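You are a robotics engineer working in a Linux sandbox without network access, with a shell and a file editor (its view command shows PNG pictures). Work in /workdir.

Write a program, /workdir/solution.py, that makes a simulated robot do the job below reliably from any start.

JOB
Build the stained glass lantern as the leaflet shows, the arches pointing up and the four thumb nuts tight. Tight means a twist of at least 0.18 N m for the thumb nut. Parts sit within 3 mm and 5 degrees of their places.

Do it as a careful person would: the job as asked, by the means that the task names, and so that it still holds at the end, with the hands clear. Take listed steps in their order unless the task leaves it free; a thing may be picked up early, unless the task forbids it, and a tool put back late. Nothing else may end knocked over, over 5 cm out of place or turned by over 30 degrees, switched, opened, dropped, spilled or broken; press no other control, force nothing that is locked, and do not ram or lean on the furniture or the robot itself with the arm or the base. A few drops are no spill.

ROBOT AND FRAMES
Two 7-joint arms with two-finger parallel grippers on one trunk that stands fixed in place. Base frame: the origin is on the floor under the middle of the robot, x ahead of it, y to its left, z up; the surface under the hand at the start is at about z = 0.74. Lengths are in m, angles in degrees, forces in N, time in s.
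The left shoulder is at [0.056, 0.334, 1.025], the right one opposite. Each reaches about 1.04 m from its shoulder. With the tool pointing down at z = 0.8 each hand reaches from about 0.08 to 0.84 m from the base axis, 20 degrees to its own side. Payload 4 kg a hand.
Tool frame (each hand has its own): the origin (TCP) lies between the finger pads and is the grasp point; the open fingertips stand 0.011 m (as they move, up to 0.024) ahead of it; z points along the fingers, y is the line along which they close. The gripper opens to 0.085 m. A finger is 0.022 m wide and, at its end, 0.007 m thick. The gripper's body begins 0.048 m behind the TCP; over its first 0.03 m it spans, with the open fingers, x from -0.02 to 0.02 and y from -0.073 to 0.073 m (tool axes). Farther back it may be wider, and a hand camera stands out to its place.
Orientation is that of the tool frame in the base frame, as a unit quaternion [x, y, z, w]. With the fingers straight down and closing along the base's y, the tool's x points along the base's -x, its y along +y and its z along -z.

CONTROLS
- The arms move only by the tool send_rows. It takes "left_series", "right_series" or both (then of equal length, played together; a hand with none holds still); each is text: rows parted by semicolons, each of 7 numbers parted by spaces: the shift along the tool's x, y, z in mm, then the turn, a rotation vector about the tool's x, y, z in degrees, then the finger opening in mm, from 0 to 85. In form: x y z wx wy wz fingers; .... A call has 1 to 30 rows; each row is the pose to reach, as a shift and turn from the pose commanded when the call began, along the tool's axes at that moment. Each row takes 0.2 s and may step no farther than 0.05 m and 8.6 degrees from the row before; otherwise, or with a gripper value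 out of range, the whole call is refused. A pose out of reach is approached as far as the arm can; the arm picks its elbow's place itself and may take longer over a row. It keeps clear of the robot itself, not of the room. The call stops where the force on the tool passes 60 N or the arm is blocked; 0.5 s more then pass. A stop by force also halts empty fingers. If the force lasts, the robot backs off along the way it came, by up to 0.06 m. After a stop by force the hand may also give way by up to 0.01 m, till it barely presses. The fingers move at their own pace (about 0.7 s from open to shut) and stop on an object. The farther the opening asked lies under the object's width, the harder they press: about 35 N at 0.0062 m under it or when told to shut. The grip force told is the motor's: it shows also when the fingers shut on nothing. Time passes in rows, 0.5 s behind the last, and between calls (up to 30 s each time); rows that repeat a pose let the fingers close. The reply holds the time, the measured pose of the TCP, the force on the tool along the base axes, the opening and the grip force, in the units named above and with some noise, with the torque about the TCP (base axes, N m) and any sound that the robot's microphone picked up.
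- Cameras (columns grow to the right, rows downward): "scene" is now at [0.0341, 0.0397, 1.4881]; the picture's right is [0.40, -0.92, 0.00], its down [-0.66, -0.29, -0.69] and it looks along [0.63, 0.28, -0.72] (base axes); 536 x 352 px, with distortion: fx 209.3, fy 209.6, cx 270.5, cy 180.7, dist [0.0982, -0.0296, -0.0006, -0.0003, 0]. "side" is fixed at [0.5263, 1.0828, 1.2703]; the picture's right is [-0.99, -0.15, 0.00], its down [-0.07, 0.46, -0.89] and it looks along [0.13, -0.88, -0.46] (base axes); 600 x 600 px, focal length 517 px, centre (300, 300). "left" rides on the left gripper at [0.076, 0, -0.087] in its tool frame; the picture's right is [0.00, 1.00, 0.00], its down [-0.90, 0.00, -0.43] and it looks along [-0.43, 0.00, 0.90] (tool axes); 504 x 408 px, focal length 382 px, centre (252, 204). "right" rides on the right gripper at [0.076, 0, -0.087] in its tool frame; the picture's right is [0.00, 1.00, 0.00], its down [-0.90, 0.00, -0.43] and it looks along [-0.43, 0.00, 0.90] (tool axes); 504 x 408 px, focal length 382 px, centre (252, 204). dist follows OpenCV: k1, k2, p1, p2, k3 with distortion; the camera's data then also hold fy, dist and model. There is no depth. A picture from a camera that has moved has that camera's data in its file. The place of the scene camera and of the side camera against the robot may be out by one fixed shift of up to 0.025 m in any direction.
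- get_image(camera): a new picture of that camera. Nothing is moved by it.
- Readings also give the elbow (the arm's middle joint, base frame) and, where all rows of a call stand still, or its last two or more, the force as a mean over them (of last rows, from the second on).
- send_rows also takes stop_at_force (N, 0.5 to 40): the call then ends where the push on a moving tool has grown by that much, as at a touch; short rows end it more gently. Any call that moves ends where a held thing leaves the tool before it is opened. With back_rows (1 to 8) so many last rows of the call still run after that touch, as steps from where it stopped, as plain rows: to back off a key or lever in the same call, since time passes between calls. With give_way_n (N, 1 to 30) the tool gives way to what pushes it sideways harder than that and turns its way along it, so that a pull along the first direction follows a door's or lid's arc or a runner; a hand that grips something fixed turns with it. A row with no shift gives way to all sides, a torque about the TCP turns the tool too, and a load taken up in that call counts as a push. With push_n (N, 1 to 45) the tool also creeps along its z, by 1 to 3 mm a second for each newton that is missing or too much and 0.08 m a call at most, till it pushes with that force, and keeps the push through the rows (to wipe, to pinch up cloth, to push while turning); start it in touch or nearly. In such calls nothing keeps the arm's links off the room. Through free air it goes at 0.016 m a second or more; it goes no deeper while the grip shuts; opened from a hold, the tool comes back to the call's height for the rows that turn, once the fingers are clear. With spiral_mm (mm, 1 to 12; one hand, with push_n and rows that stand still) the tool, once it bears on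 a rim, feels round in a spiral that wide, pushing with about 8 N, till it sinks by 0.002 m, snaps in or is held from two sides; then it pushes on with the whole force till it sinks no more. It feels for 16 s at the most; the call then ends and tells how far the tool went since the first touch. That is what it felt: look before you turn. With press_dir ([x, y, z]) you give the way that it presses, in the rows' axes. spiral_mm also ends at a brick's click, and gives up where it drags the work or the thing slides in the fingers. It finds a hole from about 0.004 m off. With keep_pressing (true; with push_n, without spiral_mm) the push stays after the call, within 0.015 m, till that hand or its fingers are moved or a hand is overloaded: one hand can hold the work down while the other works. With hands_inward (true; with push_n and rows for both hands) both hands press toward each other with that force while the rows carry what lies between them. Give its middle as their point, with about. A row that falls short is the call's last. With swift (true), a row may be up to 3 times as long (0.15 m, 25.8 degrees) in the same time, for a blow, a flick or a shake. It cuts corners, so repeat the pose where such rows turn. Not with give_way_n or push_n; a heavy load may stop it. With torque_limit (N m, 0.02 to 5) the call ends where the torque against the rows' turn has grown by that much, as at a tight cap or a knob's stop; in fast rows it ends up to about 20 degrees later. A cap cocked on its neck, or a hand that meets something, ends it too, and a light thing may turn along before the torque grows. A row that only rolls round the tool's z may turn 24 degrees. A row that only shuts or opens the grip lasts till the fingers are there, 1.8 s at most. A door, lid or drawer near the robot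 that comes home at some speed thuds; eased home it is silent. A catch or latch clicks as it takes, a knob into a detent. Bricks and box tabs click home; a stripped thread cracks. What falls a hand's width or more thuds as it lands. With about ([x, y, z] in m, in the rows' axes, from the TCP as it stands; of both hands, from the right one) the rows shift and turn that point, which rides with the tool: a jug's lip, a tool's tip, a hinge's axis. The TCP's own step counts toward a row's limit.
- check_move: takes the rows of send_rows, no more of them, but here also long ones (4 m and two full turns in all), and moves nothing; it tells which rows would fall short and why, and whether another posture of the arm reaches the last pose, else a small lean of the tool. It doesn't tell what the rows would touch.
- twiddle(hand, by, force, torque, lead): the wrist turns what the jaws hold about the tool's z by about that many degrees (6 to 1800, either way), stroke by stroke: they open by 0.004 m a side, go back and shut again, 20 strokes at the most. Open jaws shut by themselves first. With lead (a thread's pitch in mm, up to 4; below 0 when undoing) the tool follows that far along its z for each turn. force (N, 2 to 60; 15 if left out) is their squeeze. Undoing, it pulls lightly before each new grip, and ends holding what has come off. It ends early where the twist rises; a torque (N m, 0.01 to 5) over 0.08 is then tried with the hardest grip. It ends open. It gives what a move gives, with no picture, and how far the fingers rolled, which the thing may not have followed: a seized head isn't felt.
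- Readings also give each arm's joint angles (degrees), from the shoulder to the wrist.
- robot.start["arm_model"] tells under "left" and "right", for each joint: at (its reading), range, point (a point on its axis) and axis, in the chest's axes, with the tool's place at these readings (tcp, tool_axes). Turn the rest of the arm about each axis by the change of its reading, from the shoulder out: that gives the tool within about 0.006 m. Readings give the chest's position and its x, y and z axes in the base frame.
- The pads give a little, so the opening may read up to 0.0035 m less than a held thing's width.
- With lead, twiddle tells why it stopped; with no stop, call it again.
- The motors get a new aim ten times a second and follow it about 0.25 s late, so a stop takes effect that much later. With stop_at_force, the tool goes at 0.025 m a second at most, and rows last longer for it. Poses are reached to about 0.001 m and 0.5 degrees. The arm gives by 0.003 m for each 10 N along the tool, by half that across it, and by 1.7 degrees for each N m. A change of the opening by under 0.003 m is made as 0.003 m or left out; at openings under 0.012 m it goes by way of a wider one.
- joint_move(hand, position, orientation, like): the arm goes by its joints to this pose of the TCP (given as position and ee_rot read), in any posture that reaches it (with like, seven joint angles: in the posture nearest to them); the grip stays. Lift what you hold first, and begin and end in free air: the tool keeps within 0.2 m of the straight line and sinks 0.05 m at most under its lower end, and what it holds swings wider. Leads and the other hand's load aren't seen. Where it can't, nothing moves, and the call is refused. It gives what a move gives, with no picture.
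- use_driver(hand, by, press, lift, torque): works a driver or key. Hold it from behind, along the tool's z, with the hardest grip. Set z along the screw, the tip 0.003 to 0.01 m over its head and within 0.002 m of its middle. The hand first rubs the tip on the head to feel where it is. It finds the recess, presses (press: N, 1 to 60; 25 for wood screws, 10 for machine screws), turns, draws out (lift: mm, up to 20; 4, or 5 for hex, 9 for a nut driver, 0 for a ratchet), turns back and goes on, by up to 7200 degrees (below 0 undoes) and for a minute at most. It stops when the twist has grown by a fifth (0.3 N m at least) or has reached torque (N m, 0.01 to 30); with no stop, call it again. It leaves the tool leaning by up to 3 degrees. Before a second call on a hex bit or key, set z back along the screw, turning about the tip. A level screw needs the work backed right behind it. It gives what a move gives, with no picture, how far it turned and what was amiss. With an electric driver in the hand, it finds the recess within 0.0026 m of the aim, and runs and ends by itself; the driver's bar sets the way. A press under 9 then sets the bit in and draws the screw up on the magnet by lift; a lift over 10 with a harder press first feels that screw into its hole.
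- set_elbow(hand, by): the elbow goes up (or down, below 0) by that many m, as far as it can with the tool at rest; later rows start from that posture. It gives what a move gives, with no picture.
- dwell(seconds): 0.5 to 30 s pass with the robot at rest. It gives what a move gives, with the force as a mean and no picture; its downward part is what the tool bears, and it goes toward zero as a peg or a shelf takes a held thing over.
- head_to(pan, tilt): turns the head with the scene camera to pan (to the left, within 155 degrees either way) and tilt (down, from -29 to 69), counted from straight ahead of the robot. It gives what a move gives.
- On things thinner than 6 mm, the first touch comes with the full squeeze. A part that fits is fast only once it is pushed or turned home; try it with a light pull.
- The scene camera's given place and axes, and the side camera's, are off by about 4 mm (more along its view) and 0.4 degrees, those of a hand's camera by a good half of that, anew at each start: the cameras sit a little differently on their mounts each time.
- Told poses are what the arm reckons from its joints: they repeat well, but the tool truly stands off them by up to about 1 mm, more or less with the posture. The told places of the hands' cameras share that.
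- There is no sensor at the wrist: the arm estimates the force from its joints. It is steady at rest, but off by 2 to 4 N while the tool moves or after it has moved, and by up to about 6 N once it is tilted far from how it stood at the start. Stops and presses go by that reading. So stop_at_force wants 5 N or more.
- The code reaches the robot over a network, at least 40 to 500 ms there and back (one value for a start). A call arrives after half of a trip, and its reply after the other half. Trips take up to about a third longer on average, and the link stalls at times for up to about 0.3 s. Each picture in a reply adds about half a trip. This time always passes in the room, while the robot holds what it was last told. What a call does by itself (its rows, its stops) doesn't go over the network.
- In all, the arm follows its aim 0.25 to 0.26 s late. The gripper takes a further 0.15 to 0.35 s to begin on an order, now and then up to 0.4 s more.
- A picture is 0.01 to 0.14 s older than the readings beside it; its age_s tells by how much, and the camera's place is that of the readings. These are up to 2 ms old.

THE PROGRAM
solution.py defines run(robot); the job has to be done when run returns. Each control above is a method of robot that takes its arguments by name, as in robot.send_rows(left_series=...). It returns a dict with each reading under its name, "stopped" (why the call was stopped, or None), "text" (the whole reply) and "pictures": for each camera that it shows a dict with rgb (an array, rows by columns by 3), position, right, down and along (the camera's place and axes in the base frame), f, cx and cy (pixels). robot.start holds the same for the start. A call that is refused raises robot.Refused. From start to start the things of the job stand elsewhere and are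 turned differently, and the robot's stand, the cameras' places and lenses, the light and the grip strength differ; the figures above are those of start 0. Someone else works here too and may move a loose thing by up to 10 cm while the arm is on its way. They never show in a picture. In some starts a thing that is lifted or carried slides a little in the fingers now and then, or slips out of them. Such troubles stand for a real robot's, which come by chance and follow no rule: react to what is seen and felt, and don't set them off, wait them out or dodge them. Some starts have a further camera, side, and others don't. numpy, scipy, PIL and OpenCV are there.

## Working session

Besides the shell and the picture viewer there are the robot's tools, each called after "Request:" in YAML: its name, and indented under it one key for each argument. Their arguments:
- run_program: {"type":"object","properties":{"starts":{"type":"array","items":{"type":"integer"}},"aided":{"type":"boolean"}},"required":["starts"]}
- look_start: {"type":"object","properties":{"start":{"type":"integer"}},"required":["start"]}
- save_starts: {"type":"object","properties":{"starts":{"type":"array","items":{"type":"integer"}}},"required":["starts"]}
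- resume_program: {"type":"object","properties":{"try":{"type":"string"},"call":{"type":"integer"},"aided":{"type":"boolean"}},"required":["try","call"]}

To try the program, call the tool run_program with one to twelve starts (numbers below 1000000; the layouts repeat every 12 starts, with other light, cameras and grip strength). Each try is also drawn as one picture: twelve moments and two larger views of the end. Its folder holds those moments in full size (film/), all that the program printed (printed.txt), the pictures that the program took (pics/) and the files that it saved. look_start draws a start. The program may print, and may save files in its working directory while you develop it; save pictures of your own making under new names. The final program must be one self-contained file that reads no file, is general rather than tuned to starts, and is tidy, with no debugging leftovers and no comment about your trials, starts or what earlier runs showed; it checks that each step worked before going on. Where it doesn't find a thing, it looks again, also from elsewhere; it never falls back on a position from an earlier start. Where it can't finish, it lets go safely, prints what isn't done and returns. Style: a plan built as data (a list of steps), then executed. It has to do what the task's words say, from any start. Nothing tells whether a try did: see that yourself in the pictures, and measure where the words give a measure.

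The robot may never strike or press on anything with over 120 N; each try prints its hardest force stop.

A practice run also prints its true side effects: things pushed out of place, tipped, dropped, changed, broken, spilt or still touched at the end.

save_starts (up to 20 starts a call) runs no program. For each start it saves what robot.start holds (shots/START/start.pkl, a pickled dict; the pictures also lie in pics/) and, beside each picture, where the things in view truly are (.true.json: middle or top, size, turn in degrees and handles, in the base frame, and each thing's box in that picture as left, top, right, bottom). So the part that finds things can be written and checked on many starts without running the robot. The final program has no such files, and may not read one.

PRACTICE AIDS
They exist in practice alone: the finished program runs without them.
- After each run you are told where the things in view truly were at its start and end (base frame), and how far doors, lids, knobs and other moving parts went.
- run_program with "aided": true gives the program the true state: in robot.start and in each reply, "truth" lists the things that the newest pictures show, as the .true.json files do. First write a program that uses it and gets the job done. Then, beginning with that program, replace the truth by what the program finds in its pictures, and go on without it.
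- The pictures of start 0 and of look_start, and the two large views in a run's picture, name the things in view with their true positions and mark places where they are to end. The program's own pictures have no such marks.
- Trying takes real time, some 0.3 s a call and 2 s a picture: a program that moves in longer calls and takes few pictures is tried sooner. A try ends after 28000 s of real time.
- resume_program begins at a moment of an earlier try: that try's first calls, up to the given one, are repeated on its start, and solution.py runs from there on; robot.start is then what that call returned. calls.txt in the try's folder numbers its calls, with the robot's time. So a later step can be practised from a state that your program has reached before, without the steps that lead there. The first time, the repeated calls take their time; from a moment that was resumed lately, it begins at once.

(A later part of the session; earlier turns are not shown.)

```bash
cd /workdir; cat src/c_vision.py
```

```text
# ---------------------------------------------------------------- pictures

def sampled(image, pixels, smoothness=cv2.INTER_LINEAR):
    pixels = np.float32(pixels)
    if pixels.size == 0:
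        return np.zeros((*pixels.shape[:-1], *image.shape[2:]), np.float32)
    values = cv2.remap(image, pixels.reshape(len(pixels), -1, 2), None, smoothness, borderMode=cv2.BORDER_REPLICATE)
    return values.reshape(*pixels.shape[:-1], *image.shape[2:])


def hidden(points, eye, solids):
    """Which of the points lie in or behind one of the solids."""
    result = np.zeros(len(points), bool)
    for planes in solids:
        at_point, at_eye = points @ planes[:, :3].T + planes[:, 3], planes[:, :3] @ eye + planes[:, 3]
        crossing = at_point / np.where(at_point == at_eye, 1e-9, at_point - at_eye)
        enters = np.where(at_point > 0, np.where(at_eye > 0, 2, crossing), 0).max(1)
        leaves = np.where((at_eye > 0) & (at_point <= 0), crossing, 1).min(1)
        result |= enters < leaves
    return result


class View:
    """A picture from a hand camera, with the place of the camera and the hand."""

    def __init__(self, picture, arm):
        self.arm, self.tool = arm, arm.pose
        self.rgb = np.float32(picture["rgb"])
        self.light = cv2.GaussianBlur((self.rgb / 255) ** GAMMA, (0, 0), 0.5)
        left, _, right = np.linalg.svd(np.transpose([picture["right"], picture["down"], picture["along"]]))
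        self.told = shift(*np.array(picture["position"]) * 1000)
        self.told[:3, :3] = left @ right
        self.focal, self.centre = picture["f"], np.array([picture["cx"], picture["cy"]]) - 0.5
        self.fingers = [hull(moved(self.tool, piece)) for piece in hand_pieces(arm.gap)[:5]]
        self.load, self.load_solids = arm.load, arm.load.solids(1.0) if arm.load else []
        self.open = self.beside_fingers(arm.gap)
        self.table_colour = np.median(self.rgb[self.open], axis=0)

    @property
    def camera(self):
        return self.told @ self.arm.mount_error

    @property
    def eye(self):
        return self.camera[:3, 3]

    def pixels(self, points):
        local = moved(inverse(self.camera), points)
        return local[..., :2] / np.maximum(local[..., 2:], 5) * self.focal + self.centre

    def beside_fingers(self, gap):
        mask = np.zeros(self.rgb.shape[:2], np.uint8)
        for piece in hand_pieces(gap)[:5]:
            cv2.fillConvexPoly(mask, cv2.convexHull(np.int32(self.pixels(moved(self.tool, piece)))), 1)
        return cv2.dilate(mask, np.ones((19, 19))) == 0

    def shows(self, points, things, own=None):
        """Which of the points are in the picture and hidden neither by the fingers nor by one of the things."""
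        pixels = self.pixels(points)
        shown = np.all((pixels > 3) & (pixels < np.array(self.rgb.shape[1::-1]) - 4), axis=1)
        solids = [planes - (0, 0, 0, 1.0 if self.arm.calibrated else 3.0) for planes in self.fingers]
        for thing in things:
            if thing is own or thing is not self.load:
                solids += thing.solids(-0.2 if thing is own else 0.6)
        if own is not self.load:
            solids += self.load_solids
        shown[shown] = ~hidden(points[shown], self.eye, solids)
        return shown

    def edges_of(self, thing, others):
        """The points and directions of the visible edges of a thing and of what rides on it."""
        things = thing.pieces + [other for other in others if other not in thing.pieces]
        outlines = [(piece, piece.edges(self.eye)) for piece in thing.pieces]
        return np.vstack([edges[self.shows(edges[:, :3], things, piece)] for piece, edges in outlines])

    def measure(self, edges, width):
        """Seeks the edges in the picture, within width pixels to either side.

        Gives for each its offset in pixels, its contrast, and how the offset answers to a shift of the point.
        """
        points = edges[:, :3]
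        pixels = self.pixels(points)
        along = self.pixels(points + edges[:, 3:] * 0.1) - pixels
        along /= np.linalg.norm(along, axis=1, keepdims=True) + 1e-9
        across = along[:, ::-1] * (-1, 1)
        steps = np.arange(-width - 1, width + 1.01, 0.5)
        profile = np.mean([sampled(self.light, (pixels + k * along)[:, None] + across[:, None] * steps[:, None],
                                   cv2.INTER_CUBIC) for k in (-1, 0, 1)], axis=0)
        slope = np.linalg.norm(profile[:, 2:] - profile[:, :-2], axis=2)
        contrast = slope / (np.linalg.norm(profile[:, 1:-1], axis=2) + 0.1 * norm((self.table_colour / 255) ** GAMMA)) / GAMMA
        steps = steps[1:-1]
        peaks = np.zeros_like(slope, bool)
        peaks[:, 1:-1] = (slope[:, 1:-1] >= slope[:, 2:]) & (slope[:, 1:-1] >= slope[:, :-2])
        merit = peaks * np.minimum(contrast, 0.25) * np.exp(-(steps / width) ** 2)
        rows, best = np.arange(len(points)), np.clip(merit.argmax(1), 1, len(steps) - 2)
        before, peak, after = (slope[rows, best + k] for k in (-1, 0, 1))
        offsets = steps[best] + 0.25 * (before - after) / np.minimum(before - 2 * peak + after, -1e-9) * peaks[rows, best]
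        response = np.stack([((self.pixels(points + 0.1 * axis) - pixels) * across).sum(1) * 10 for axis in np.eye(3)], 1)
        self.polarity = np.sign((profile[rows, best + 2] - profile[rows, best]).sum(1))
        return offsets, contrast[rows, best] * peaks[rows, best], response

    def colour_at(self, points, things, own=None):
        """The colours of those points that can be seen, as multiples of the colour of the table."""
        return sampled(self.rgb, self.pixels(points[self.shows(points, things, own)])) / self.table_colour


# ---------------------------------------------------------------- fitting shapes to pictures

GAMMA = 1.5
EDGE_NOISE = 1.5
FAINT = 0.035
ON_TABLE = (10, 10, 1, 0, 0, 10)


def twist(change):
    return shift(*change[:3]) @ turn(*change[3:])


def twist_response(edges, response, frame):
    """How the offsets of edges answer to shifts along the axes of a frame and turns about them."""
    axes = frame[:3, :3]
    return np.hstack([response @ axes, np.radians(np.cross(edges[:, :3] - frame[:3, 3], response) @ axes)])


def robust_step(matrix, offsets, contrast, width, spread, so_far):
    """The change that explains the offsets best, given how far each unknown may be off."""
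    trust = np.clip(contrast / 0.15, 0, 1) * (contrast > FAINT) / EDGE_NOISE ** 2
    stiffness = 1 / np.maximum(spread, 1e-6) ** 2
    step = np.zeros(len(spread))
    for tolerance in (1.0, 0.5, 0.3, 0.2, 0.2):
        weighted = matrix.T * trust / (1 + ((offsets - matrix @ step) / (tolerance * width)) ** 2)
        step = np.linalg.solve(weighted @ matrix + np.diag(stiffness), weighted @ offsets - stiffness * so_far)
    return step


def fit(thing, views, others, spread=ON_TABLE, frame=None, widths=(6, 4, 2.5, 1.5, 1.5)):
    """Moves the thing till its edges match the pictures; tells which share of them does.

    spread says how far it may be off, along and about the axes of the frame.
    """
    frame = shift(*thing.place) if frame is None else frame
    start, change = thing.pose, np.zeros(6)
    for width in widths:
        matrix, offsets, contrast = [], [], []
        for view in views:
            edges = view.edges_of(thing, others)
            found = view.measure(edges, width)
            matrix.append(twist_response(edges, found[2], frame @ shift(*change[:3])))
            offsets.append(found[0])
            contrast.append(found[1])
        matrix, offsets, contrast = np.vstack(matrix), np.hstack(offsets), np.hstack(contrast)
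        if len(offsets) < 25:
            return 0.0
        step = robust_step(matrix, offsets, contrast, width, np.array(spread), change)
        change += step
        thing.move_to(frame @ twist(change) @ inverse(frame) @ start)
    return float(np.mean((contrast > 2 * FAINT) & (np.abs(offsets - matrix @ step) < 0.8)))


def calibrate(arm, views, thing, others):
    """Finds how the camera truly sits on the hand, from views of one thing from many sides."""
    frame, start = shift(*thing.place), thing.pose
    spread = np.array([10, 10, 0.7, 0, 0, 10] + [2.5] * 3 + [0.3] * 3 + [0.4] * 3 * len(views))
    change = np.zeros(len(spread))
    for width in (8, 5, 3, 2, 1.5, 1.5):
        matrix, offsets, contrast = [], [], []
        for i, view in enumerate(views):
            own = slice(12 + 3 * i, 15 + 3 * i)
            thing.move_to(frame @ shift(*change[own]) @ twist(change[:6]) @ inverse(frame) @ start)
            edges = view.edges_of(thing, others)
            found = view.measure(edges, width)
            rows = np.zeros((len(edges), len(spread)))
            rows[:, :6] = twist_response(edges, found[2], frame @ shift(*change[:3]))
            rows[:, 6:12] = -twist_response(edges, found[2], view.camera)
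            rows[:, own] = found[2]
            matrix.append(rows)
            offsets.append(found[0])
            contrast.append(found[1])
        change += robust_step(np.vstack(matrix), np.hstack(offsets), np.hstack(contrast), width, spread, change)
        arm.mount_error = twist(change[6:12])
    thing.move_to(frame @ twist(change[:6]) @ inverse(frame) @ start)
    arm.calibrated = True
    return change


# ---------------------------------------------------------------- searching the table

class Chart:
    """What some views show of a part of the table, laid out on a grid."""
    CELL = 2.0

    def __init__(self, views, low, high):
        self.views, self.low = views, np.array(low, float)
        self.size = tuple(int(n) for n in np.subtract(high, low) / self.CELL)
        self.edge_maps = {}

    def layers(self, height):
        """Each picture as it falls on a level plane, and where it is valid."""
        grid = np.array([[self.CELL, 0, self.low[0]], [0, self.CELL, self.low[1]], [0, 0, height], [0, 0, 1]])
        for view in self.views:
            lens = np.array([[view.focal, 0, view.centre[0]], [0, view.focal, view.centre[1]], [0, 0, 1]])
            matrix = lens @ inverse(view.camera)[:3] @ grid
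            blur = 0.35 * self.CELL * view.focal / max(view.eye[2] - height, 50)
            colours, valid = (cv2.warpPerspective(image, matrix, self.size, flags=cv2.WARP_INVERSE_MAP | cv2.INTER_LINEAR)
                              for image in (cv2.GaussianBlur(view.rgb / view.table_colour, (0, 0), blur),
                                            np.float32(view.open)))
            yield colours, cv2.erode(valid, np.ones((3, 3))) > 0.99

    def edge_map(self, height):
        """The edges that the views agree on at this height, as complex numbers with twice their direction."""
        if height not in self.edge_maps:
            total, count = 0, 0
            for colours, valid in self.layers(height):
                slope = cv2.Sobel(colours, -1, 1, 0) + 1j * cv2.Sobel(colours, -1, 0, 1)
                total = total + (slope ** 2).sum(2) / ((np.abs(slope) ** 2).sum(2) + 0.5) * valid
                count = count + valid
            mean = -total / np.maximum(count, 1)
            self.edge_maps[height] = [cv2.GaussianBlur(np.float32(part), (0, 0), 0.8) for part in (mean.real, mean.imag)]
        return self.edge_maps[height]

    def candidates(self, thing, period, count):
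        """The poses, shifted and turned on the table, in which the level edges of the thing match best."""
        eye = thing.place + 450 * UP
        edges = np.vstack([piece.edges(eye) for piece in thing.pieces])
        solids = [planes for piece in thing.pieces for planes in piece.solids(-0.2)]
        edges = edges[~hidden(edges[:, :3], eye, solids) & (np.abs(edges[:, 5]) < 0.5)]
        spots, ways = (edges[:, :2] - eye[:2]) @ (1, 1j) / self.CELL, edges[:, 3:5] @ (1, 1j)
        levels = np.round(edges[:, 2] / 4) * 4
        main_levels = [level for level in np.unique(levels) if np.mean(levels == level) > 0.12]
        radius = int(np.abs(spots).max()) + 2
        best, best_yaw = np.full(self.size[::-1], -1.0), np.zeros(self.size[::-1])
        for yaw in np.arange(0, max(period, 1), 130 / radius):
            spin, score = np.exp(1j * np.radians(yaw)), 0
            for level in main_levels:
                spot, way = spots[levels == level] * spin + radius * (1 + 1j), ways[levels == level] * spin
                kernel = np.zeros((2 * radius + 1,) * 2, complex)
                np.add.at(kernel, (np.int32(spot.imag + 0.5), np.int32(spot.real + 0.5)), way ** 2 / len(edges))
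                for layer, part in zip(self.edge_map(level), (kernel.real, kernel.imag)):
                    score = score + cv2.filter2D(layer, -1, np.float32(part), borderType=cv2.BORDER_CONSTANT)
            best_yaw[score > best] = yaw
            best = np.maximum(best, score)
        rows, columns = np.nonzero(best == cv2.dilate(best, np.ones((9, 9))))
        found = []
        for i in np.argsort(-best[rows, columns])[:count]:
            x, y = self.low + self.CELL * np.array([columns[i], rows[i]])
            found.append((best[rows[i], columns[i]],
                          placed(x, y, 0, best_yaw[rows[i], columns[i]]) @ shift(*-eye[:2]) @ thing.pose))
        return found

    def bare(self):
        """Where some view shows the wood of the table."""
        bare = np.zeros(self.size[::-1], bool)
        for colours, valid in self.layers(TABLE):
            brightness = colours.mean(2)
            bare |= valid & (brightness > 0.5) & (np.ptp(colours, axis=2) < 0.25 * brightness)
        return bare

    def footprint(self, points, size=None):
        mask = np.zeros(size or self.size[::-1], np.uint8)
        return cv2.fillConvexPoly(mask, cv2.convexHull(np.int32((points[:, :2] - self.low) / self.CELL + 0.5)), 1) > 0
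```

```bash
cd /workdir; cat src/d_arm.py src/e_bench.py
```

```text
# ---------------------------------------------------------------- the arms

class Arm:
    """One arm with its gripper and hand camera."""

    def __init__(self, rig, name):
        self.rig, self.name = rig, name
        start = rig.robot.start
        model = start["arm_model"][name]
        joints = np.array(model["point"]) * 1000
        self.shoulder = joints[1] @ np.array(start["chest axes"]) + np.array(start["chest position"]) * 1000
        self.span = norm(joints[3] - joints[1]) + norm(joints[5] - joints[3])
        self.hand_length = norm(np.array(model["tcp"]) * 1000 - joints[5])
        self.roll_sign = np.sign(np.dot(model["axis"][6], model["tool_axes"][2]))
        self.side = np.sign(self.shoulder[1])
        self.aim = self.pose
        self.opening = 85.0
        self.mount_error = np.eye(4)
        self.calibrated = False
        self.load, self.grip = None, None

    def reading(self, what):
        return np.array(self.rig.reading[f"{self.name}_{what}"], float)

    @property
    def pose(self):
        pose = shift(*self.reading("position") * 1000)
        pose[:3, :3] = Rotation.from_quat(self.reading("ee_rot")).as_matrix()
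        return pose

    @property
    def gap(self):
        return float(self.reading("finger_gap")) * 1000

    @property
    def force(self):
        return self.reading("force")

    def wrist(self, pose):
        return pose[:3, 3] - self.hand_length * pose[:3, 2]

    def spare_reach(self, pose):
        return self.span - norm(self.wrist(pose) - self.shoulder)

    def distance(self, places):
        return np.linalg.norm(np.asarray(places)[..., :2] - self.shoulder[:2], axis=-1)

    def bearing(self, place):
        return heading(np.asarray(place)[:2] - self.shoulder[:2])

    def roll(self, pose):
        """About how far the last joint stands from the middle of its range in this pose."""
        return wrapped(swing_and_yaw(pose @ DOWNWARD)[1] - self.bearing(self.wrist(pose)) - 180)

    def within_reach(self, pose, spare=12.0):
        """The pose, leaned toward the shoulder as far as is needed to reach it."""
        axis = np.cross(pose[:3, 3] - self.shoulder, UP)
        for lean in np.arange(0, 60, 0.5):
            leaned = turned_about(pose, pose[:3, 3], axis / norm(axis) * lean)
            if self.spare_reach(leaned) >= spare:
                break
        return leaned

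    def line(self, start, goal, step=45.0, swing_step=6.5, start_roll=None):
        """Poses along a straight line; the hand turns the way round that its last joint allows."""
        (swing0, yaw0), (swing1, _) = swing_and_yaw(start @ DOWNWARD), swing_and_yaw(goal @ DOWNWARD)
        roll0 = self.roll(start)
        if start_roll is not None:
            roll0 = start_roll + wrapped(roll0 - start_roll)
        yaw_change = self.roll(goal) - roll0 + wrapped(self.bearing(self.wrist(goal)) - self.bearing(self.wrist(start)))
        way = goal[:3, 3] - start[:3, 3]
        count = int(np.ceil(max(norm(way) / step, (abs(yaw_change) + norm(swing1 - swing0)) / swing_step, 1)))
        return [shift(*start[:3, 3] + t * way) @ turn(*swing0 + t * (swing1 - swing0)) @ turn(z=yaw0 + t * yaw_change)
                @ DOWNWARD for t in np.arange(1, count + 1) / count]

    def route(self, goals, **pace):
        """Poses from the present aim through all the goals."""
        poses, last = [], self.aim
        roll = -self.roll_sign * self.reading("joint angles")[6]
        for goal in goals:
            poses += self.line(last, goal, start_roll=roll, **pace)
            last, roll = goal, None
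        return poses

    def go(self, *goals, step=40.0, **options):
        """Moves straight through the goals, expecting to meet nothing."""
        poses = [self.within_reach(pose, 2.0) for pose in self.route(goals, step=step)]
        stopped = self.rig.play({self: poses + poses[-1:]}, **options)
        if stopped:
            raise Trouble(f"the {self.name} arm was stopped: {stopped}")

    def creep(self, *goals):
        self.go(*goals, step=20.0, stop_at_force=12)

    def lower(self, depth, step=1.2, force=7.0):
        """Goes down by depth, or till something is met. Tells how much of the way is left."""
        goal, start = shift(z=-depth) @ self.aim, self.pose[2, 3]
        self.rig.play({self: self.route([goal], step=step)}, free=False, stop_at_force=force)
        self.check_load()
        return self.pose[2, 3] - (start - depth)

    def check_load(self):
        if self.load and abs(self.gap - self.load.kind.width) > min(3.5, 0.5 * self.load.kind.width):
            raise Trouble(f"the {self.load.name} is not between the fingers")

    def set_opening(self, opening):
        self.opening = opening
        self.rig.play({self: [self.aim]}, free=False)

    def look(self):
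        if self.load:
            self.load.move_to(self.pose @ inverse(self.grip))
        picture = self.rig.robot.get_image(camera=self.name)["pictures"][self.name]
        return View(picture, self)


class Rig:
    """The robot: its two arms and their latest readings."""

    def __init__(self, robot):
        self.robot, self.reading = robot, robot.start
        self.arms = [Arm(self, "left"), Arm(self, "right")]

    def other(self, arm):
        return self.arms[1 - self.arms.index(arm)]

    def call(self, control, **arguments):
        try:
            self.reading = getattr(self.robot, control)(**arguments)
        except self.robot.Refused as refusal:
            raise Trouble(f"the robot refused a move: {refusal}") from refusal
        return self.reading["stopped"]

    def play(self, routes, free=True, **options):
        """Plays a list of poses for one arm or each. Free moves end in free air, where a reading tells the aim."""
        count = max(len(poses) for poses in routes.values())
        routes = {arm: poses + poses[-1:] * (count - len(poses)) for arm, poses in routes.items()}
        for first in range(0, count, 30):
            series = {f"{arm.name}_series": self.rows(arm, poses[first:first + 30]) for arm, poses in routes.items()}
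            stopped = self.call("send_rows", **series, **options)
            for arm, poses in routes.items():
                arm.aim = arm.pose if stopped else poses[first:first + 30][-1]
            if stopped:
                return stopped
        if free:
            for arm in routes:
                error = inverse(arm.aim) @ arm.pose
                share = 0.35 if norm(error[:3, 3]) < 1.5 and norm(turn_of(error)) < 1.0 else 1.0
                arm.aim = arm.aim @ shift(*error[:3, 3] * share) @ turn(*turn_of(error) * share)
        return None

    @staticmethod
    def rows(arm, poses):
        steps = [inverse(arm.aim) @ pose for pose in poses]
        turns = [turn_of(step) for step in steps]
        for i in range(1, len(turns)):
            other_way = turns[i] * (1 - 360 / max(norm(turns[i]), 1e-9))
            if norm(other_way - turns[i - 1]) < norm(turns[i] - turns[i - 1]):
                turns[i] = other_way
        return ";".join(" ".join(f"{value:.3f}" for value in (*step[:3, 3], *rotation, arm.opening))
                        for step, rotation in zip(steps, turns))


# ---------------------------------------------------------------- what stands on the table

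KIT = [(BASE, 1), (RACK, 1), (HOLDER, 1), (CROWN, 1), (ROOF, 1), (CANDLE, 1), (NUT, 4)]
TABLE_AREA = (260, -620), (1160, 780)
PANE_COLOURS = {"red": (2, -1, -1), "yellow": (1, 0.5, -1.5), "green": (-0.7, 1.7, -1), "blue": (-1, -0.6, 1.6)}


def standing(thing, height=None):
    """The pose of the thing if it stood quite upright."""
    return placed(*thing.place[:2], thing.place[2] if height is None else height, swing_and_yaw(thing.pose)[1])


def inside(points, solids, margin=0.0):
    return any(((points @ planes[:, :3].T + planes[:, 3]).max(1) < margin).any() for planes in solids)


class Bench:
    """The things on the table as they were last seen."""

    def __init__(self):
        self.things = []
        self.chart = None

    @property
    def pieces(self):
        return [piece for thing in self.things for piece in thing.pieces]

    def all_of(self, kind):
        return [piece for piece in self.pieces if piece.kind is kind]

    def carrier(self, piece):
        return next(thing for thing in self.things if piece in thing.pieces)

    def put(self, piece, carrier=None):
        """Notes that the piece now rides on the carrier, or on nothing."""
        former = self.carrier(piece)
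        (self.things if former is piece else former.riders).remove(piece)
        (carrier.riders if carrier else self.things).append(piece)

    def obstacles(self, *spared):
        spared = [piece for thing in spared if thing for piece in thing.pieces]
        return np.vstack([Thing(piece.kind, piece.pose).points() for piece in self.pieces if piece not in spared])

    def seek(self, thing, chart, count=5):
        """Moves the thing to where the chart shows it best. Tells whether it was found."""
        others = [piece for piece in self.pieces if piece not in thing.pieces]
        taken = np.zeros(chart.size[::-1], bool)
        for other in others:
            taken |= chart.footprint(other.points())
        start, best, best_pose = thing.pose, 0.0, thing.pose
        for score, pose in chart.candidates(thing, thing.kind.period, 40):
            column, row = np.int32((pose[:2, 3] - chart.low) / chart.CELL + 0.5)
            if taken[row, column] or count == 0:
                continue
            count -= 1
            thing.move_to(pose)
            views = sorted(chart.views, key=lambda view: -len(view.edges_of(thing, others)))[:2]
            support = max(fit(thing, [view], others, (4, 4, 2, 0, 0, 4)) for view in views[::-1])
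            if support > 0.45 and support * score > best:
                best, best_pose = support * score, standing(thing, start[2, 3])
        thing.move_to(best_pose)
        return best > 0

    def take_stock(self, views):
        """Looks for all that is still missing from the kit."""
        self.chart = Chart(views, *TABLE_AREA)
        for kind, count in KIT:
            while len(self.all_of(kind)) < count:
                thing = new_thing(kind)
                if not self.seek(thing, self.chart):
                    raise Trouble(f"no {kind.name} was found")
                self.things.append(thing)

    def name_panes(self, views):
        panes, hues = self.all_of(PANE), []
        glass = np.array(list(itertools.product((-31, -27, 27, 31), (-2.1, 2.1), range(24, 96, 4))), float)
        for pane in panes:
            colours = np.vstack([np.empty((0, 3))] + [
                view.colour_at(moved(pane.pose, glass), self.pieces, pane) * view.table_colour for view in views
                if abs(np.dot(view.eye - pane.place, pane.pose[:3, 1])) > 0.15 * norm(view.eye - pane.place)])
            if len(colours) < 10:
                raise Trouble("the colour of a pane cannot be seen")
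            hue = np.median(colours, axis=0) / (1.15, 1, 0.85)
            hues.append((hue - hue.mean()) / norm(hue - hue.mean()))
        match = np.array(hues) @ np.transpose([np.divide(hue, norm(hue)) for hue in PANE_COLOURS.values()])
        for pane, index in zip(panes, linear_sum_assignment(match, maximize=True)[1]):
            pane.name = f"{list(PANE_COLOURS)[index]} pane"
        return match

    def face_front(self, base, views):
        """Turns the frame of the base so that its brass plaque lies toward -y."""
        def warmth(pose, xs):
            points = moved(pose, [(x, -67.8, z) for x in xs for z in (8, 10, 12)])
            colours = np.vstack([view.colour_at(points, self.pieces, base) for view in views])
            return np.mean(colours[:, 0] - colours[:, 2]) if len(colours) else np.nan

        poses = [base.pose @ turn(z=yaw) for yaw in range(0, 360, 90)]
        brass = np.nan_to_num([warmth(pose, range(-18, 19, 3)) - warmth(pose, (-54, -48, -42, 42, 48, 54)) for pose in poses])
        if brass.max() - np.sort(brass)[-2] < 0.0:
            raise Trouble("the plaque on the base was not found")
        base.pose = poses[int(brass.argmax())]
        return brass

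    def spots(self, thing):
        """Places on the table for the thing, and how much room it would have round it at each."""
        chart = self.chart
        blocked = cv2.morphologyEx(np.uint8(~self.bare), cv2.MORPH_OPEN, np.ones((5, 5))) > 0
        for other in self.things:
            if other is not thing:
                blocked |= chart.footprint(other.points())
        own = chart.footprint(thing.points()[:, :2] - thing.place[:2] + chart.low + 60 * chart.CELL, (121, 121))
        free = cv2.filter2D(np.float32(blocked), -1, np.float32(own)) < 0.5
        room = cv2.distanceTransform(np.uint8(free), cv2.DIST_L2, 5)[::4, ::4] * chart.CELL
        rows, columns = np.nonzero(room)
        return chart.low + np.column_stack([columns, rows]) * 4 * chart.CELL, room[rows, columns]

    def map_table(self):
        self.bare = self.chart.bare()
        for thing in self.things:
            self.bare |= cv2.dilate(np.uint8(self.chart.footprint(thing.points())), np.ones((25, 25))) > 0


# ---------------------------------------------------------------- choosing a hold

class Hand:
    """The room that the hand takes, with what it carries."""

    def __init__(self, gap, load=None, grip=None):
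        pieces = hand_pieces(gap)
        self.solids, self.corners = [hull(piece) for piece in pieces], np.vstack(pieces)
        if load:
            carried = Thing(load.kind, inverse(grip))
            self.solids += carried.solids()
            self.corners = np.vstack([self.corners, carried.points()])

    def lowest(self, pose):
        return moved(pose, self.corners)[:, 2].min()

    def meets(self, pose, obstacles, margin):
        local = moved(inverse(pose), obstacles)
        near = np.all((local > self.corners.min(0) - margin) & (local < self.corners.max(0) + margin), axis=1)
        return inside(local[near], self.solids, margin)


@dataclass
class Hold:
    arm: Arm
    lean: np.ndarray    # how the thing leans once it is gripped
    grip: np.ndarray    # the tool in the frame of the thing
    spin: np.ndarray    # how the thing is turned in its seat

    def grasp(self, thing):
        return standing(thing) @ self.lean @ self.grip


def grip_on(kind, yaw, tilt):
    """The pose of the tool in the frame of a thing; the fingertips slant toward it from the side of -yaw."""
    corner_drop = 11 * np.sin(np.radians(tilt))
    tips = turn(z=yaw) @ shift(-(12 - corner_drop) * np.tan(np.radians(tilt)), 0, kind.tip_height + corner_drop)
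    return tips @ tool_pose((0, 0, 0), 0, -tilt) @ shift(z=-tip_lead(kind.width))


def open_width(kind):
    return min(kind.width + 18, 85)


def backed(pose, distance):
    return pose @ shift(z=-distance)


def strain(arm, pose, rise):
    """How awkward a pose is for an arm that must also lift from it; endless if it cannot be done."""
    spare, roll = arm.spare_reach(shift(z=rise) @ pose), abs(arm.roll(pose))
    if spare < 7 or roll > 140:
        return np.inf
    return (roll / 110) ** 2 + max(30 - spare, 0) / 15


def choose_hold(bench, arms, thing, seat, rise, tilts, spins):
    """The easiest way for one of the arms to take the thing and to lower it by rise into its seat, or None."""
    kind, obstacles = thing.kind, bench.obstacles(thing)
    hand = Hand(open_width(kind))

    def crowding(pose):
        if any(hand.meets(backed(pose, back), obstacles, 1.0) for back in (0, 30, 70, 120)):
            return np.inf
        return sum(0.7 * hand.meets(pose, obstacles, margin) for margin in (4, 8))

    options = []
    for arm, yaw, tilt, lean in itertools.product(arms, np.arange(0, 360, kind.grip_period), tilts, kind.leans):
        hold = Hold(arm, turned_about(np.eye(4), 8 * UP, (lean, 0, 0)), grip_on(kind, yaw, tilt), None)
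        cost = strain(arm, hold.grasp(thing), 20) + tilt / 15 + abs(lean) / 4 + (not arm.calibrated)
        options.append((cost, hold))
    best, best_hold = np.inf, None
    for cost, hold in sorted(options, key=lambda option: option[0]):
        if cost >= best:
            break
        cost += crowding(hold.grasp(thing))
        endings = sorted((cost + strain(hold.arm, seat @ turn(z=spin) @ hold.grip, rise), spin) for spin in spins)
        for total, spin in endings:
            if total < best:
                total += crowding(seat @ turn(z=spin) @ hold.grip)
            if total < best:
                best, best_hold = total, replace(hold, spin=turn(z=spin))
    return best_hold
```

```bash
cd /workdir; cat src/f_skills.py src/g_plan.py; cat dev/hook.py
```

```text
# ---------------------------------------------------------------- the work

SURVEY = [(480, 25, 0), (600, 33, 0), (720, 42, 0), (720, 42, 260), (600, 33, 260), (480, 25, 260)]
TILTS = (0, 10, 20, 30, 40, 50)
BUILDING_REACH = 625.0
NUT_TORQUE, THREAD_PITCH = 0.26, 1.0


class Builder:
    def __init__(self, robot):
        self.rig, self.bench = Rig(robot), Bench()
        self.mounted = {}
        self.busy = None

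    @property
    def base(self):
        return self.bench.all_of(BASE)[0]

    # ------------------------------------------------------------ getting about

    def survey(self):
        """Pictures of the whole table, from both hands at once."""
        views = []
        for x, tilt, sideways in SURVEY:
            goals = {arm: tool_pose((x, 260 * arm.side - 40 + sideways, 1090), 180, -tilt) for arm in self.rig.arms}
            if self.rig.play({arm: arm.route([goal, goal]) for arm, goal in goals.items()}):
                raise Trouble("an arm was stopped above the table")
            views += [arm.look() for arm in self.rig.arms]
        return views

    def park(self, arm):
        place = (400, 520 * arm.side, 1100)
        if norm(arm.aim[:3, 3] - place) > 20:
            self.arch(arm, tool_pose(place, 180))

    def travel(self, arm, goal):
        self.park(self.rig.other(arm))
        self.arch(arm, goal)

    def arch(self, arm, goal):
        """Goes up, across and down, high enough to clear everything."""
        hand, obstacles = Hand(max(arm.gap, arm.opening), arm.load, arm.grip), self.bench.obstacles(arm.load)
        least = TABLE + (18 if arm.load is self.base else 85)
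        for height in np.arange(least, TABLE + 300, 12):
            ends = [arm.within_reach(shift(z=max(height - hand.lowest(pose), 0)) @ pose, 6) for pose in (arm.aim, goal)]
            if not any(hand.meets(pose, obstacles, 12) for pose in ends[:1] + arm.line(*ends, step=20)):
                break
        arm.go(*ends, goal)
        arm.check_load()

    def view_of(self, arm, place, roll=0.0, height=220.0):
        """A slanting view of a place on the table; with no roll the camera looks back toward the robot."""
        yaw = arm.bearing(place) + 180 + roll
        self.travel(arm, arm.within_reach(tool_pose((*place[:2], TABLE + height), yaw) @ shift(x=0.35 * height - 20)))
        return arm.look()

    # ------------------------------------------------------------ getting ready

    def take_stock(self):
        self.bench.take_stock(self.survey())
        self.bench.map_table()

    def study_rack(self):
        rack = self.bench.all_of(RACK)[0]
        arm = min(self.rig.arms, key=lambda arm: arm.distance(rack.place))
        self.relocate(rack, self.view_of(arm, rack.place), arm)
        views = [arm.look()] + [self.view_of(arm, rack.place, roll) for roll in (-135, 135)]
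        fit(rack, views, self.bench.pieces)
        self.bench.name_panes(views)

    def builder_arm(self):
        return min(self.rig.arms, key=lambda arm: arm.distance(self.base.place))

    def bring_base_within_reach(self):
        if self.builder_arm().distance(self.base.place) > BUILDING_REACH:
            places, room = self.bench.spots(self.base)
            distance = np.min([arm.distance(places) for arm in self.rig.arms], axis=0)
            cost = np.linalg.norm(places - self.base.place[:2], axis=1) + 5 * np.maximum(20 - room, 0)
            self.carry_to(self.base, places, cost, (distance < BUILDING_REACH - 20) & (room > 8), spins=[0])

    def study_base(self, arm=None):
        """Looks at the base from all round, which shows the errors of the camera and where the plaque is."""
        arm = arm or self.builder_arm()
        self.relocate(self.base, self.view_of(arm, self.base.place), arm)
        views = [self.view_of(arm, self.base.place, roll) for roll in (-130, -65, 0, 65, 130)]
        calibrate(arm, views, self.base, self.bench.pieces)
        if not self.base.riders:
            self.bench.face_front(self.base, views + self.bench.chart.views)

    # ------------------------------------------------------------ taking and setting down

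    def relocate(self, thing, view, arm):
        """Finds the thing in a view, or else nearby. Tells how far it was from where it was thought to be."""
        carrier, before = self.bench.carrier(thing), thing.place.copy()
        start = carrier.pose
        support = fit(carrier, [view], self.bench.pieces, (5, 5, 1.5, 0, 0, 5), widths=(12, 8, 5, 3, 2, 1.5))
        if support < 0.55:
            carrier.move_to(start)
            views = [self.view_of(arm, before, roll, 330) for roll in (0, 100, -100)]
            if not self.bench.seek(carrier, Chart(views, start[:2, 3] - 220, start[:2, 3] + 220)):
                raise Trouble(f"the {thing.name} was not found")
            raise Trouble(f"the {thing.name} was not where it had been")
        carrier.move_to(standing(carrier, TABLE))
        if thing is not carrier:
            fit(thing, [view], self.bench.pieces, (1, 1, 0.3, 1.5, 1.5, 2), widths=(5, 3, 2, 1.5))
        return norm(thing.place - before)

    def take(self, thing, hold):
        arm = hold.arm
        arm.opening = 85.0
        for distance in (130, 32):
            (self.travel if distance == 130 else Arm.creep)(arm, arm.within_reach(backed(hold.grasp(thing), distance), 5))
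            if self.relocate(thing, arm.look(), arm) > 15:
                raise Trouble(f"the {thing.name} has moved")
        arm.set_opening(open_width(thing.kind))
        arm.creep(backed(hold.grasp(thing), 30), hold.grasp(thing))
        arm.set_opening(0.0)
        thing.move_to(hold.grasp(thing) @ inverse(hold.grip))
        arm.load, arm.grip = thing, inverse(thing.pose) @ arm.pose
        arm.grip = shift(*np.dot(arm.grip[:3, 3], arm.grip[:3, 1]) * -arm.grip[:3, 1] * 0) @ arm.grip
        arm.check_load()

    def lift(self, arm):
        self.bench.put(arm.load)
        arm.go(shift(*arm.load.pose[:3, 2] * 20) @ arm.aim, step=8.0)
        arm.check_load()
        self.see_load(arm, arm.look())

    def see_load(self, arm, view):
        """Finds how the load sits in the fingers."""
        thing = arm.load
        support = fit(thing, [view], self.bench.pieces, (1.5, 0.7, 1.5, 0.7, 1.5, 1.5), view.tool, (8, 5, 3, 2, 1.5, 1.5))
        arm.grip = inverse(thing.pose) @ view.tool
        return support

    def let_go(self, arm):
        thing = arm.load
        thing.move_to(arm.pose @ inverse(arm.grip))
        arm.load = None
        arm.set_opening(open_width(thing.kind) - 6)
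        arm.go(backed(arm.aim, 32), step=10.0)
        arm.opening = 85.0
        arm.go(arm.within_reach(backed(arm.aim, 70), 5))

    def carry_to(self, thing, places, cost, allowed, spins=None):
        """Sets the thing down at the cheapest of the allowed places that an arm can take it to."""
        for index in np.argsort(np.where(allowed, cost, np.inf))[:np.count_nonzero(allowed)][:120:15]:
            seat = placed(*places[index], TABLE, swing_and_yaw(thing.pose)[1])
            hold = choose_hold(self.bench, self.rig.arms, thing, seat, 25, TILTS, spins or range(0, 360, 15))
            if hold:
                break
        else:
            raise Trouble(f"the {thing.name} cannot be brought nearer")
        arm = hold.arm
        self.take(thing, hold)
        self.lift(arm)
        self.travel(arm, shift(z=22) @ seat @ hold.spin @ arm.grip)
        self.see_load(arm, arm.look())
        arm.creep(shift(z=7) @ seat @ hold.spin @ arm.grip)
        arm.lower(9)
        self.let_go(arm)
        thing.move_to(standing(thing, TABLE))

    def bring_nearer(self, thing):
        places, room = self.bench.spots(thing)
        cost = np.linalg.norm(places - thing.place[:2], axis=1) + 3 * np.maximum(60 - room, 0)
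        self.carry_to(thing, places, cost, (self.builder_arm().distance(places) < 660) & (room > 25))

    # ------------------------------------------------------------ mounting

    def part_for(self, step):
        if step not in self.mounted:
            free = [piece for piece in self.bench.pieces if piece.name == step.part and piece not in self.mounted.values()]
            self.mounted[step] = min(free, key=lambda piece: self.builder_arm().distance(piece.place))
        return self.mounted[step]

    def hold_for(self, thing, step):
        period = thing.kind.period or 15
        return choose_hold(self.bench, self.rig.arms, thing, self.base.pose @ step.seat, step.drop + 8,
                           (0,) if thing.kind is NUT else TILTS, range(0, 360, period))

    def mount(self, step):
        thing = self.part_for(step)
        hold = self.hold_for(thing, step)
        if not hold:
            self.bring_nearer(thing)
            hold = self.hold_for(thing, step)
        if not hold:
            raise Trouble(f"no arm can bring the {thing.name} to its place")
        arm, seat = hold.arm, step.seat @ hold.spin
        if not arm.calibrated:
            self.study_base(arm)
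        self.take(thing, hold)
        self.lift(arm)
        self.travel(arm, arm.within_reach(self.base.pose @ shift(z=step.drop + 22) @ seat @ arm.grip, 5))
        self.insert(arm, seat, step.drop)
        if thing.kind is NUT:
            self.screw_on(arm)
        self.let_go(arm)
        self.bench.put(thing, self.base)
        self.inspect(arm, thing, seat)

    def align(self, arm, target):
        """Brings the load to a pose in the frame of the base, till one picture shows both where they should be."""
        for _ in range(6):
            view = arm.look()
            self.see_load(arm, view)
            fit(self.base, [view], self.bench.pieces, (2, 2, 0.7, 0, 0, 1), widths=(6, 3, 2, 1.5))
            goal = self.base.pose @ target
            error = inverse(arm.load.pose) @ goal
            if norm(error[:2, 3]) < 0.25 and abs(error[2, 3]) < 1 and norm(turn_of(error)) < 0.35:
                return
            arm.go(goal @ inverse(arm.load.pose) @ arm.aim, step=10.0, free=False)

    def insert(self, arm, seat, drop):
        for _ in range(4):
            self.align(arm, shift(z=drop + 3) @ seat)
            start = arm.aim
            if arm.load.kind is NUT:
                return arm.lower(12)
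            first = min(12, drop + 4)
            left = arm.lower(first) + drop + 3 - first
            if left > drop - 4:
                arm.go(start, step=5.0)
                continue
            if left > 10:
                left = arm.lower(left - 7, step=5.0, force=12) + 7
            if left > 1:
                left = arm.lower(left + 1.5) - 1.5
            return left
        raise Trouble(f"the {arm.load.name} does not go in")

    def screw_on(self, arm):
        for _ in range(4):
            self.rig.call("twiddle", hand=arm.name, by=1800, force=15, torque=NUT_TORQUE, lead=THREAD_PITCH)
            arm.aim = arm.pose
            if "twist" in self.rig.reading["text"]:
                break

    def inspect(self, arm, thing, seat):
        view = arm.look()
        thing.move_to(self.base.pose @ seat)
        fit(self.base, [view], self.bench.pieces, (2, 2, 0.7, 0, 0, 1), widths=(6, 3, 2, 1.5))
        support = fit(thing, [view], self.bench.pieces, (1.5, 1.5, 2, 1, 1, 2), widths=(8, 5, 3, 2, 1.5))
        error = inverse(self.base.pose @ seat) @ thing.pose
        return support, error


# ---------------------------------------------------------------- the plan

@dataclass(frozen=True, eq=False)
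class Step:
    """A part goes to its seat on the base, straight down; it meets its guides when it is drop above the seat."""
    part: str
    seat: np.ndarray
    drop: float


POST_FOOT = PLATE_TOP - POCKET_DEPTH
POST_TOP = POST_FOOT + POST_LENGTH
CROWN_TOP = POST_TOP + CROWN_THICKNESS

PLAN = [
    Step("candle", shift(z=PLATE_TOP), 9),
    *[Step("post", shift(x, y, POST_FOOT), ROD_TOP - POST_FOOT) for x, y in CORNERS],
    Step("green pane", placed(0, ROD_SPACING, PLATE_TOP, 0), POST_TOP - PLATE_TOP),
    Step("yellow pane", placed(-ROD_SPACING, 0, PLATE_TOP, 90), POST_TOP - PLATE_TOP),
    Step("red pane", placed(ROD_SPACING, 0, PLATE_TOP, 90), POST_TOP - PLATE_TOP),
    Step("blue pane", placed(0, -ROD_SPACING, PLATE_TOP, 0), POST_TOP - PLATE_TOP),
    Step("crown plate", shift(z=POST_TOP), ROD_TOP - POST_TOP),
    *[Step("thumb nut", shift(x, y, CROWN_TOP), ROD_TOP - CROWN_TOP) for x, y in CORNERS],
    Step("roof", shift(z=POST_TOP + COLLAR_TOP - 8), 8),
]


def run(robot):
    builder = Builder(robot)
    builder.take_stock()
    builder.bring_base_within_reach()
    builder.study_base()
    builder.study_rack()
    for step in PLAN:
        builder.mount(step)
    for arm in builder.rig.arms:
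        builder.park(arm)


# ======== dev hooks
import pickle as _pk, time as _tm, traceback as _tb, os as _os, builtins as _bi
np.set_printoptions(precision=2, suppress=True, linewidth=200)
_LOG=[]; _SH=[]; _ST={'n':0,'call':0,'b':None}
def log(*a):
    _LOG.append(' '.join(str(x) for x in a))
def _six(p): return np.r_[p[:3,3],turn_of(p)]
def _xy(p):
    s,y=swing_and_yaw(p); return np.r_[p[:3,3],s[:2],y]
def _overlay(v,things,others,name):
    sc=2; im=cv2.resize((255*(v.rgb[:,:,::-1]/255)**0.8).astype(np.uint8),None,fx=sc,fy=sc,interpolation=cv2.INTER_CUBIC)
    for t in things:
        for u in (v.pixels(v.edges_of(t,others)[:,:3])+.5)*sc-.5: cv2.circle(im,(int(round(u[0])),int(round(u[1]))),1,(0,255,0),-1)
    cv2.imwrite(name,im,[1,88])
_vi=View.__init__
def _view_init(s,pic,arm):
    _vi(s,pic,arm); s.n=len(_SH)
    b=_ST['b']
    _SH.append(dict(pic={**pic,'rgb':cv2.imencode('.png',pic['rgb'])[1]},h=arm.name,tag='',r={k:v for k,v in arm.rig.reading.items() if k not in('pictures','text','truth')},
        mount=arm.mount_error.copy(),cal=arm.calibrated,things=[(p.kind.name,p.name,p.pose.copy(),p is arm.load) for p in b.bench.pieces],fits=[]))
View.__init__=_view_init
_fit=fit
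def fit(thing,views,others,spread=ON_TABLE,frame=None,*a,**k):
    p0=thing.pose.copy(); s=_fit(thing,views,others,spread,frame,*a,**k)
    if not _ST.get('quiet'):
        F=shift(*p0[:3,3]) if frame is None else frame
        log('   fit v%d'%views[0].n,thing.name,'%.2f'%s,'n',len(views[0].edges_of(thing,others)),'d',_six(inverse(F)@thing.pose@inverse(p0)@F),'at',_xy(thing.pose))
        _SH[views[0].n]['fits'].append((thing.name,[(p.kind.name,p.pose.copy()) for p in thing.pieces]))
    return s
def _wrap(cls,name,show=None,quiet=False):
    f=getattr(cls,name)
    def g(s,*a,**k):
        if quiet: _ST['quiet']=True
        if show is None: log('*',name,*[x.name if hasattr(x,'name') else x.part if hasattr(x,'part') else '' for x in a],'| call',_ST['call'])
        try: r=f(s,*a,**k)
        except Trouble as e:
            if not getattr(e,'seen',0): e.seen=1; log('!! TROUBLE in',name,':',e,'| call',_ST['call'])
            raise
        finally:
            if quiet: _ST['quiet']=False
        if show: log('  ',name,show(s,r,*a,**k))
        return r
    setattr(cls,name,g)
for _n in ('mount','carry_to','study_base','survey','draw_rack','recover'):
    if hasattr(Builder,_n): _wrap(Builder,_n)
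_wrap(Bench,'seek',lambda s,r,t,*a,**k:(t.name,r,_xy(t.pose)),quiet=True)
_wrap(Bench,'name_panes',lambda s,r,*a:([(p.name,p.place[:2].round()) for p in s.all_of(PANE)],np.sort(r,1)[:,-2:].T if r is not None else ''))
_wrap(Bench,'face_front',lambda s,r,b,*a:(r,_xy(b.pose)))
_wrap(Arm,'lower',lambda s,r,d,*a,**k:('%.1f left %.2f'%(d,r),'F',s.force,s.rig.reading['stopped']))
_wrap(Builder,'take',lambda s,r,t,h:(h.arm.name,'tilt %.0f roll %.0f spare %.0f gap %.1f'%(lean_of(h.arm.pose@DOWNWARD),h.arm.roll(h.arm.pose),h.arm.spare_reach(h.arm.pose),h.arm.gap),h.arm.force,h.arm.reading('joint angles')))
_wrap(Builder,'align',lambda s,r,a,t,*x,**k:(_six(inverse(s.base.pose@t)@a.load.pose),'spare %.0f'%a.spare_reach(a.pose),a.force))
_wrap(Builder,'inspect',lambda s,r,a,t,seat,*x:(t.name,_six(inverse(s.base.pose@seat)@t.pose)))
_cal=calibrate
def calibrate(*a):
    c=_cal(*a); log('   calib',c[6:12] if c is not None else _six(a[0].mount_error),'per view',np.abs(c[12:]).reshape(-1,3).max(0) if c is not None else ''); return c
_call=Rig.call
def _rcall(s,control,**k):
    r=_call(s,control,**k)
    if control=='twiddle' or (r and 'stop_at_force' not in k): log('   >>',control,r,'|',s.reading['text'][:_ST.get('tl',420)].replace('\n',' / '))
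    snd=[l for l in s.reading['text'].split('\n') if 'sound' in l.lower() or 'hear' in l.lower()]
    if snd: log('   ~~',snd)
    return r
Rig.call=_rcall
_bi_init=Builder.__init__
def _binit(s,*a): _ST['b']=s; _bi_init(s,*a)
Builder.__init__=_binit
class _Proxy:
    def __init__(s,r): s._r=r
    def __getattr__(s,n):
        f=getattr(s._r,n)
        if n in('start','Refused'): return f
        def g(**k):
            _ST['call']+=1; return f(**k)
        return g
_run=run
def run(robot):
    t0=_tm.process_time()
    try: _run(_Proxy(robot))
    except BaseException:
        log(_tb.format_exc()[-1200:]); print(_tb.format_exc()[-300:])
    log('cpu',round(_tm.process_time()-t0),'calls',_ST['call'],'pics',len(_SH))
    open('log.txt','w').write('\n'.join(_LOG)+'\n'); _pk.dump(_SH,open('shots.pkl','wb'))
```

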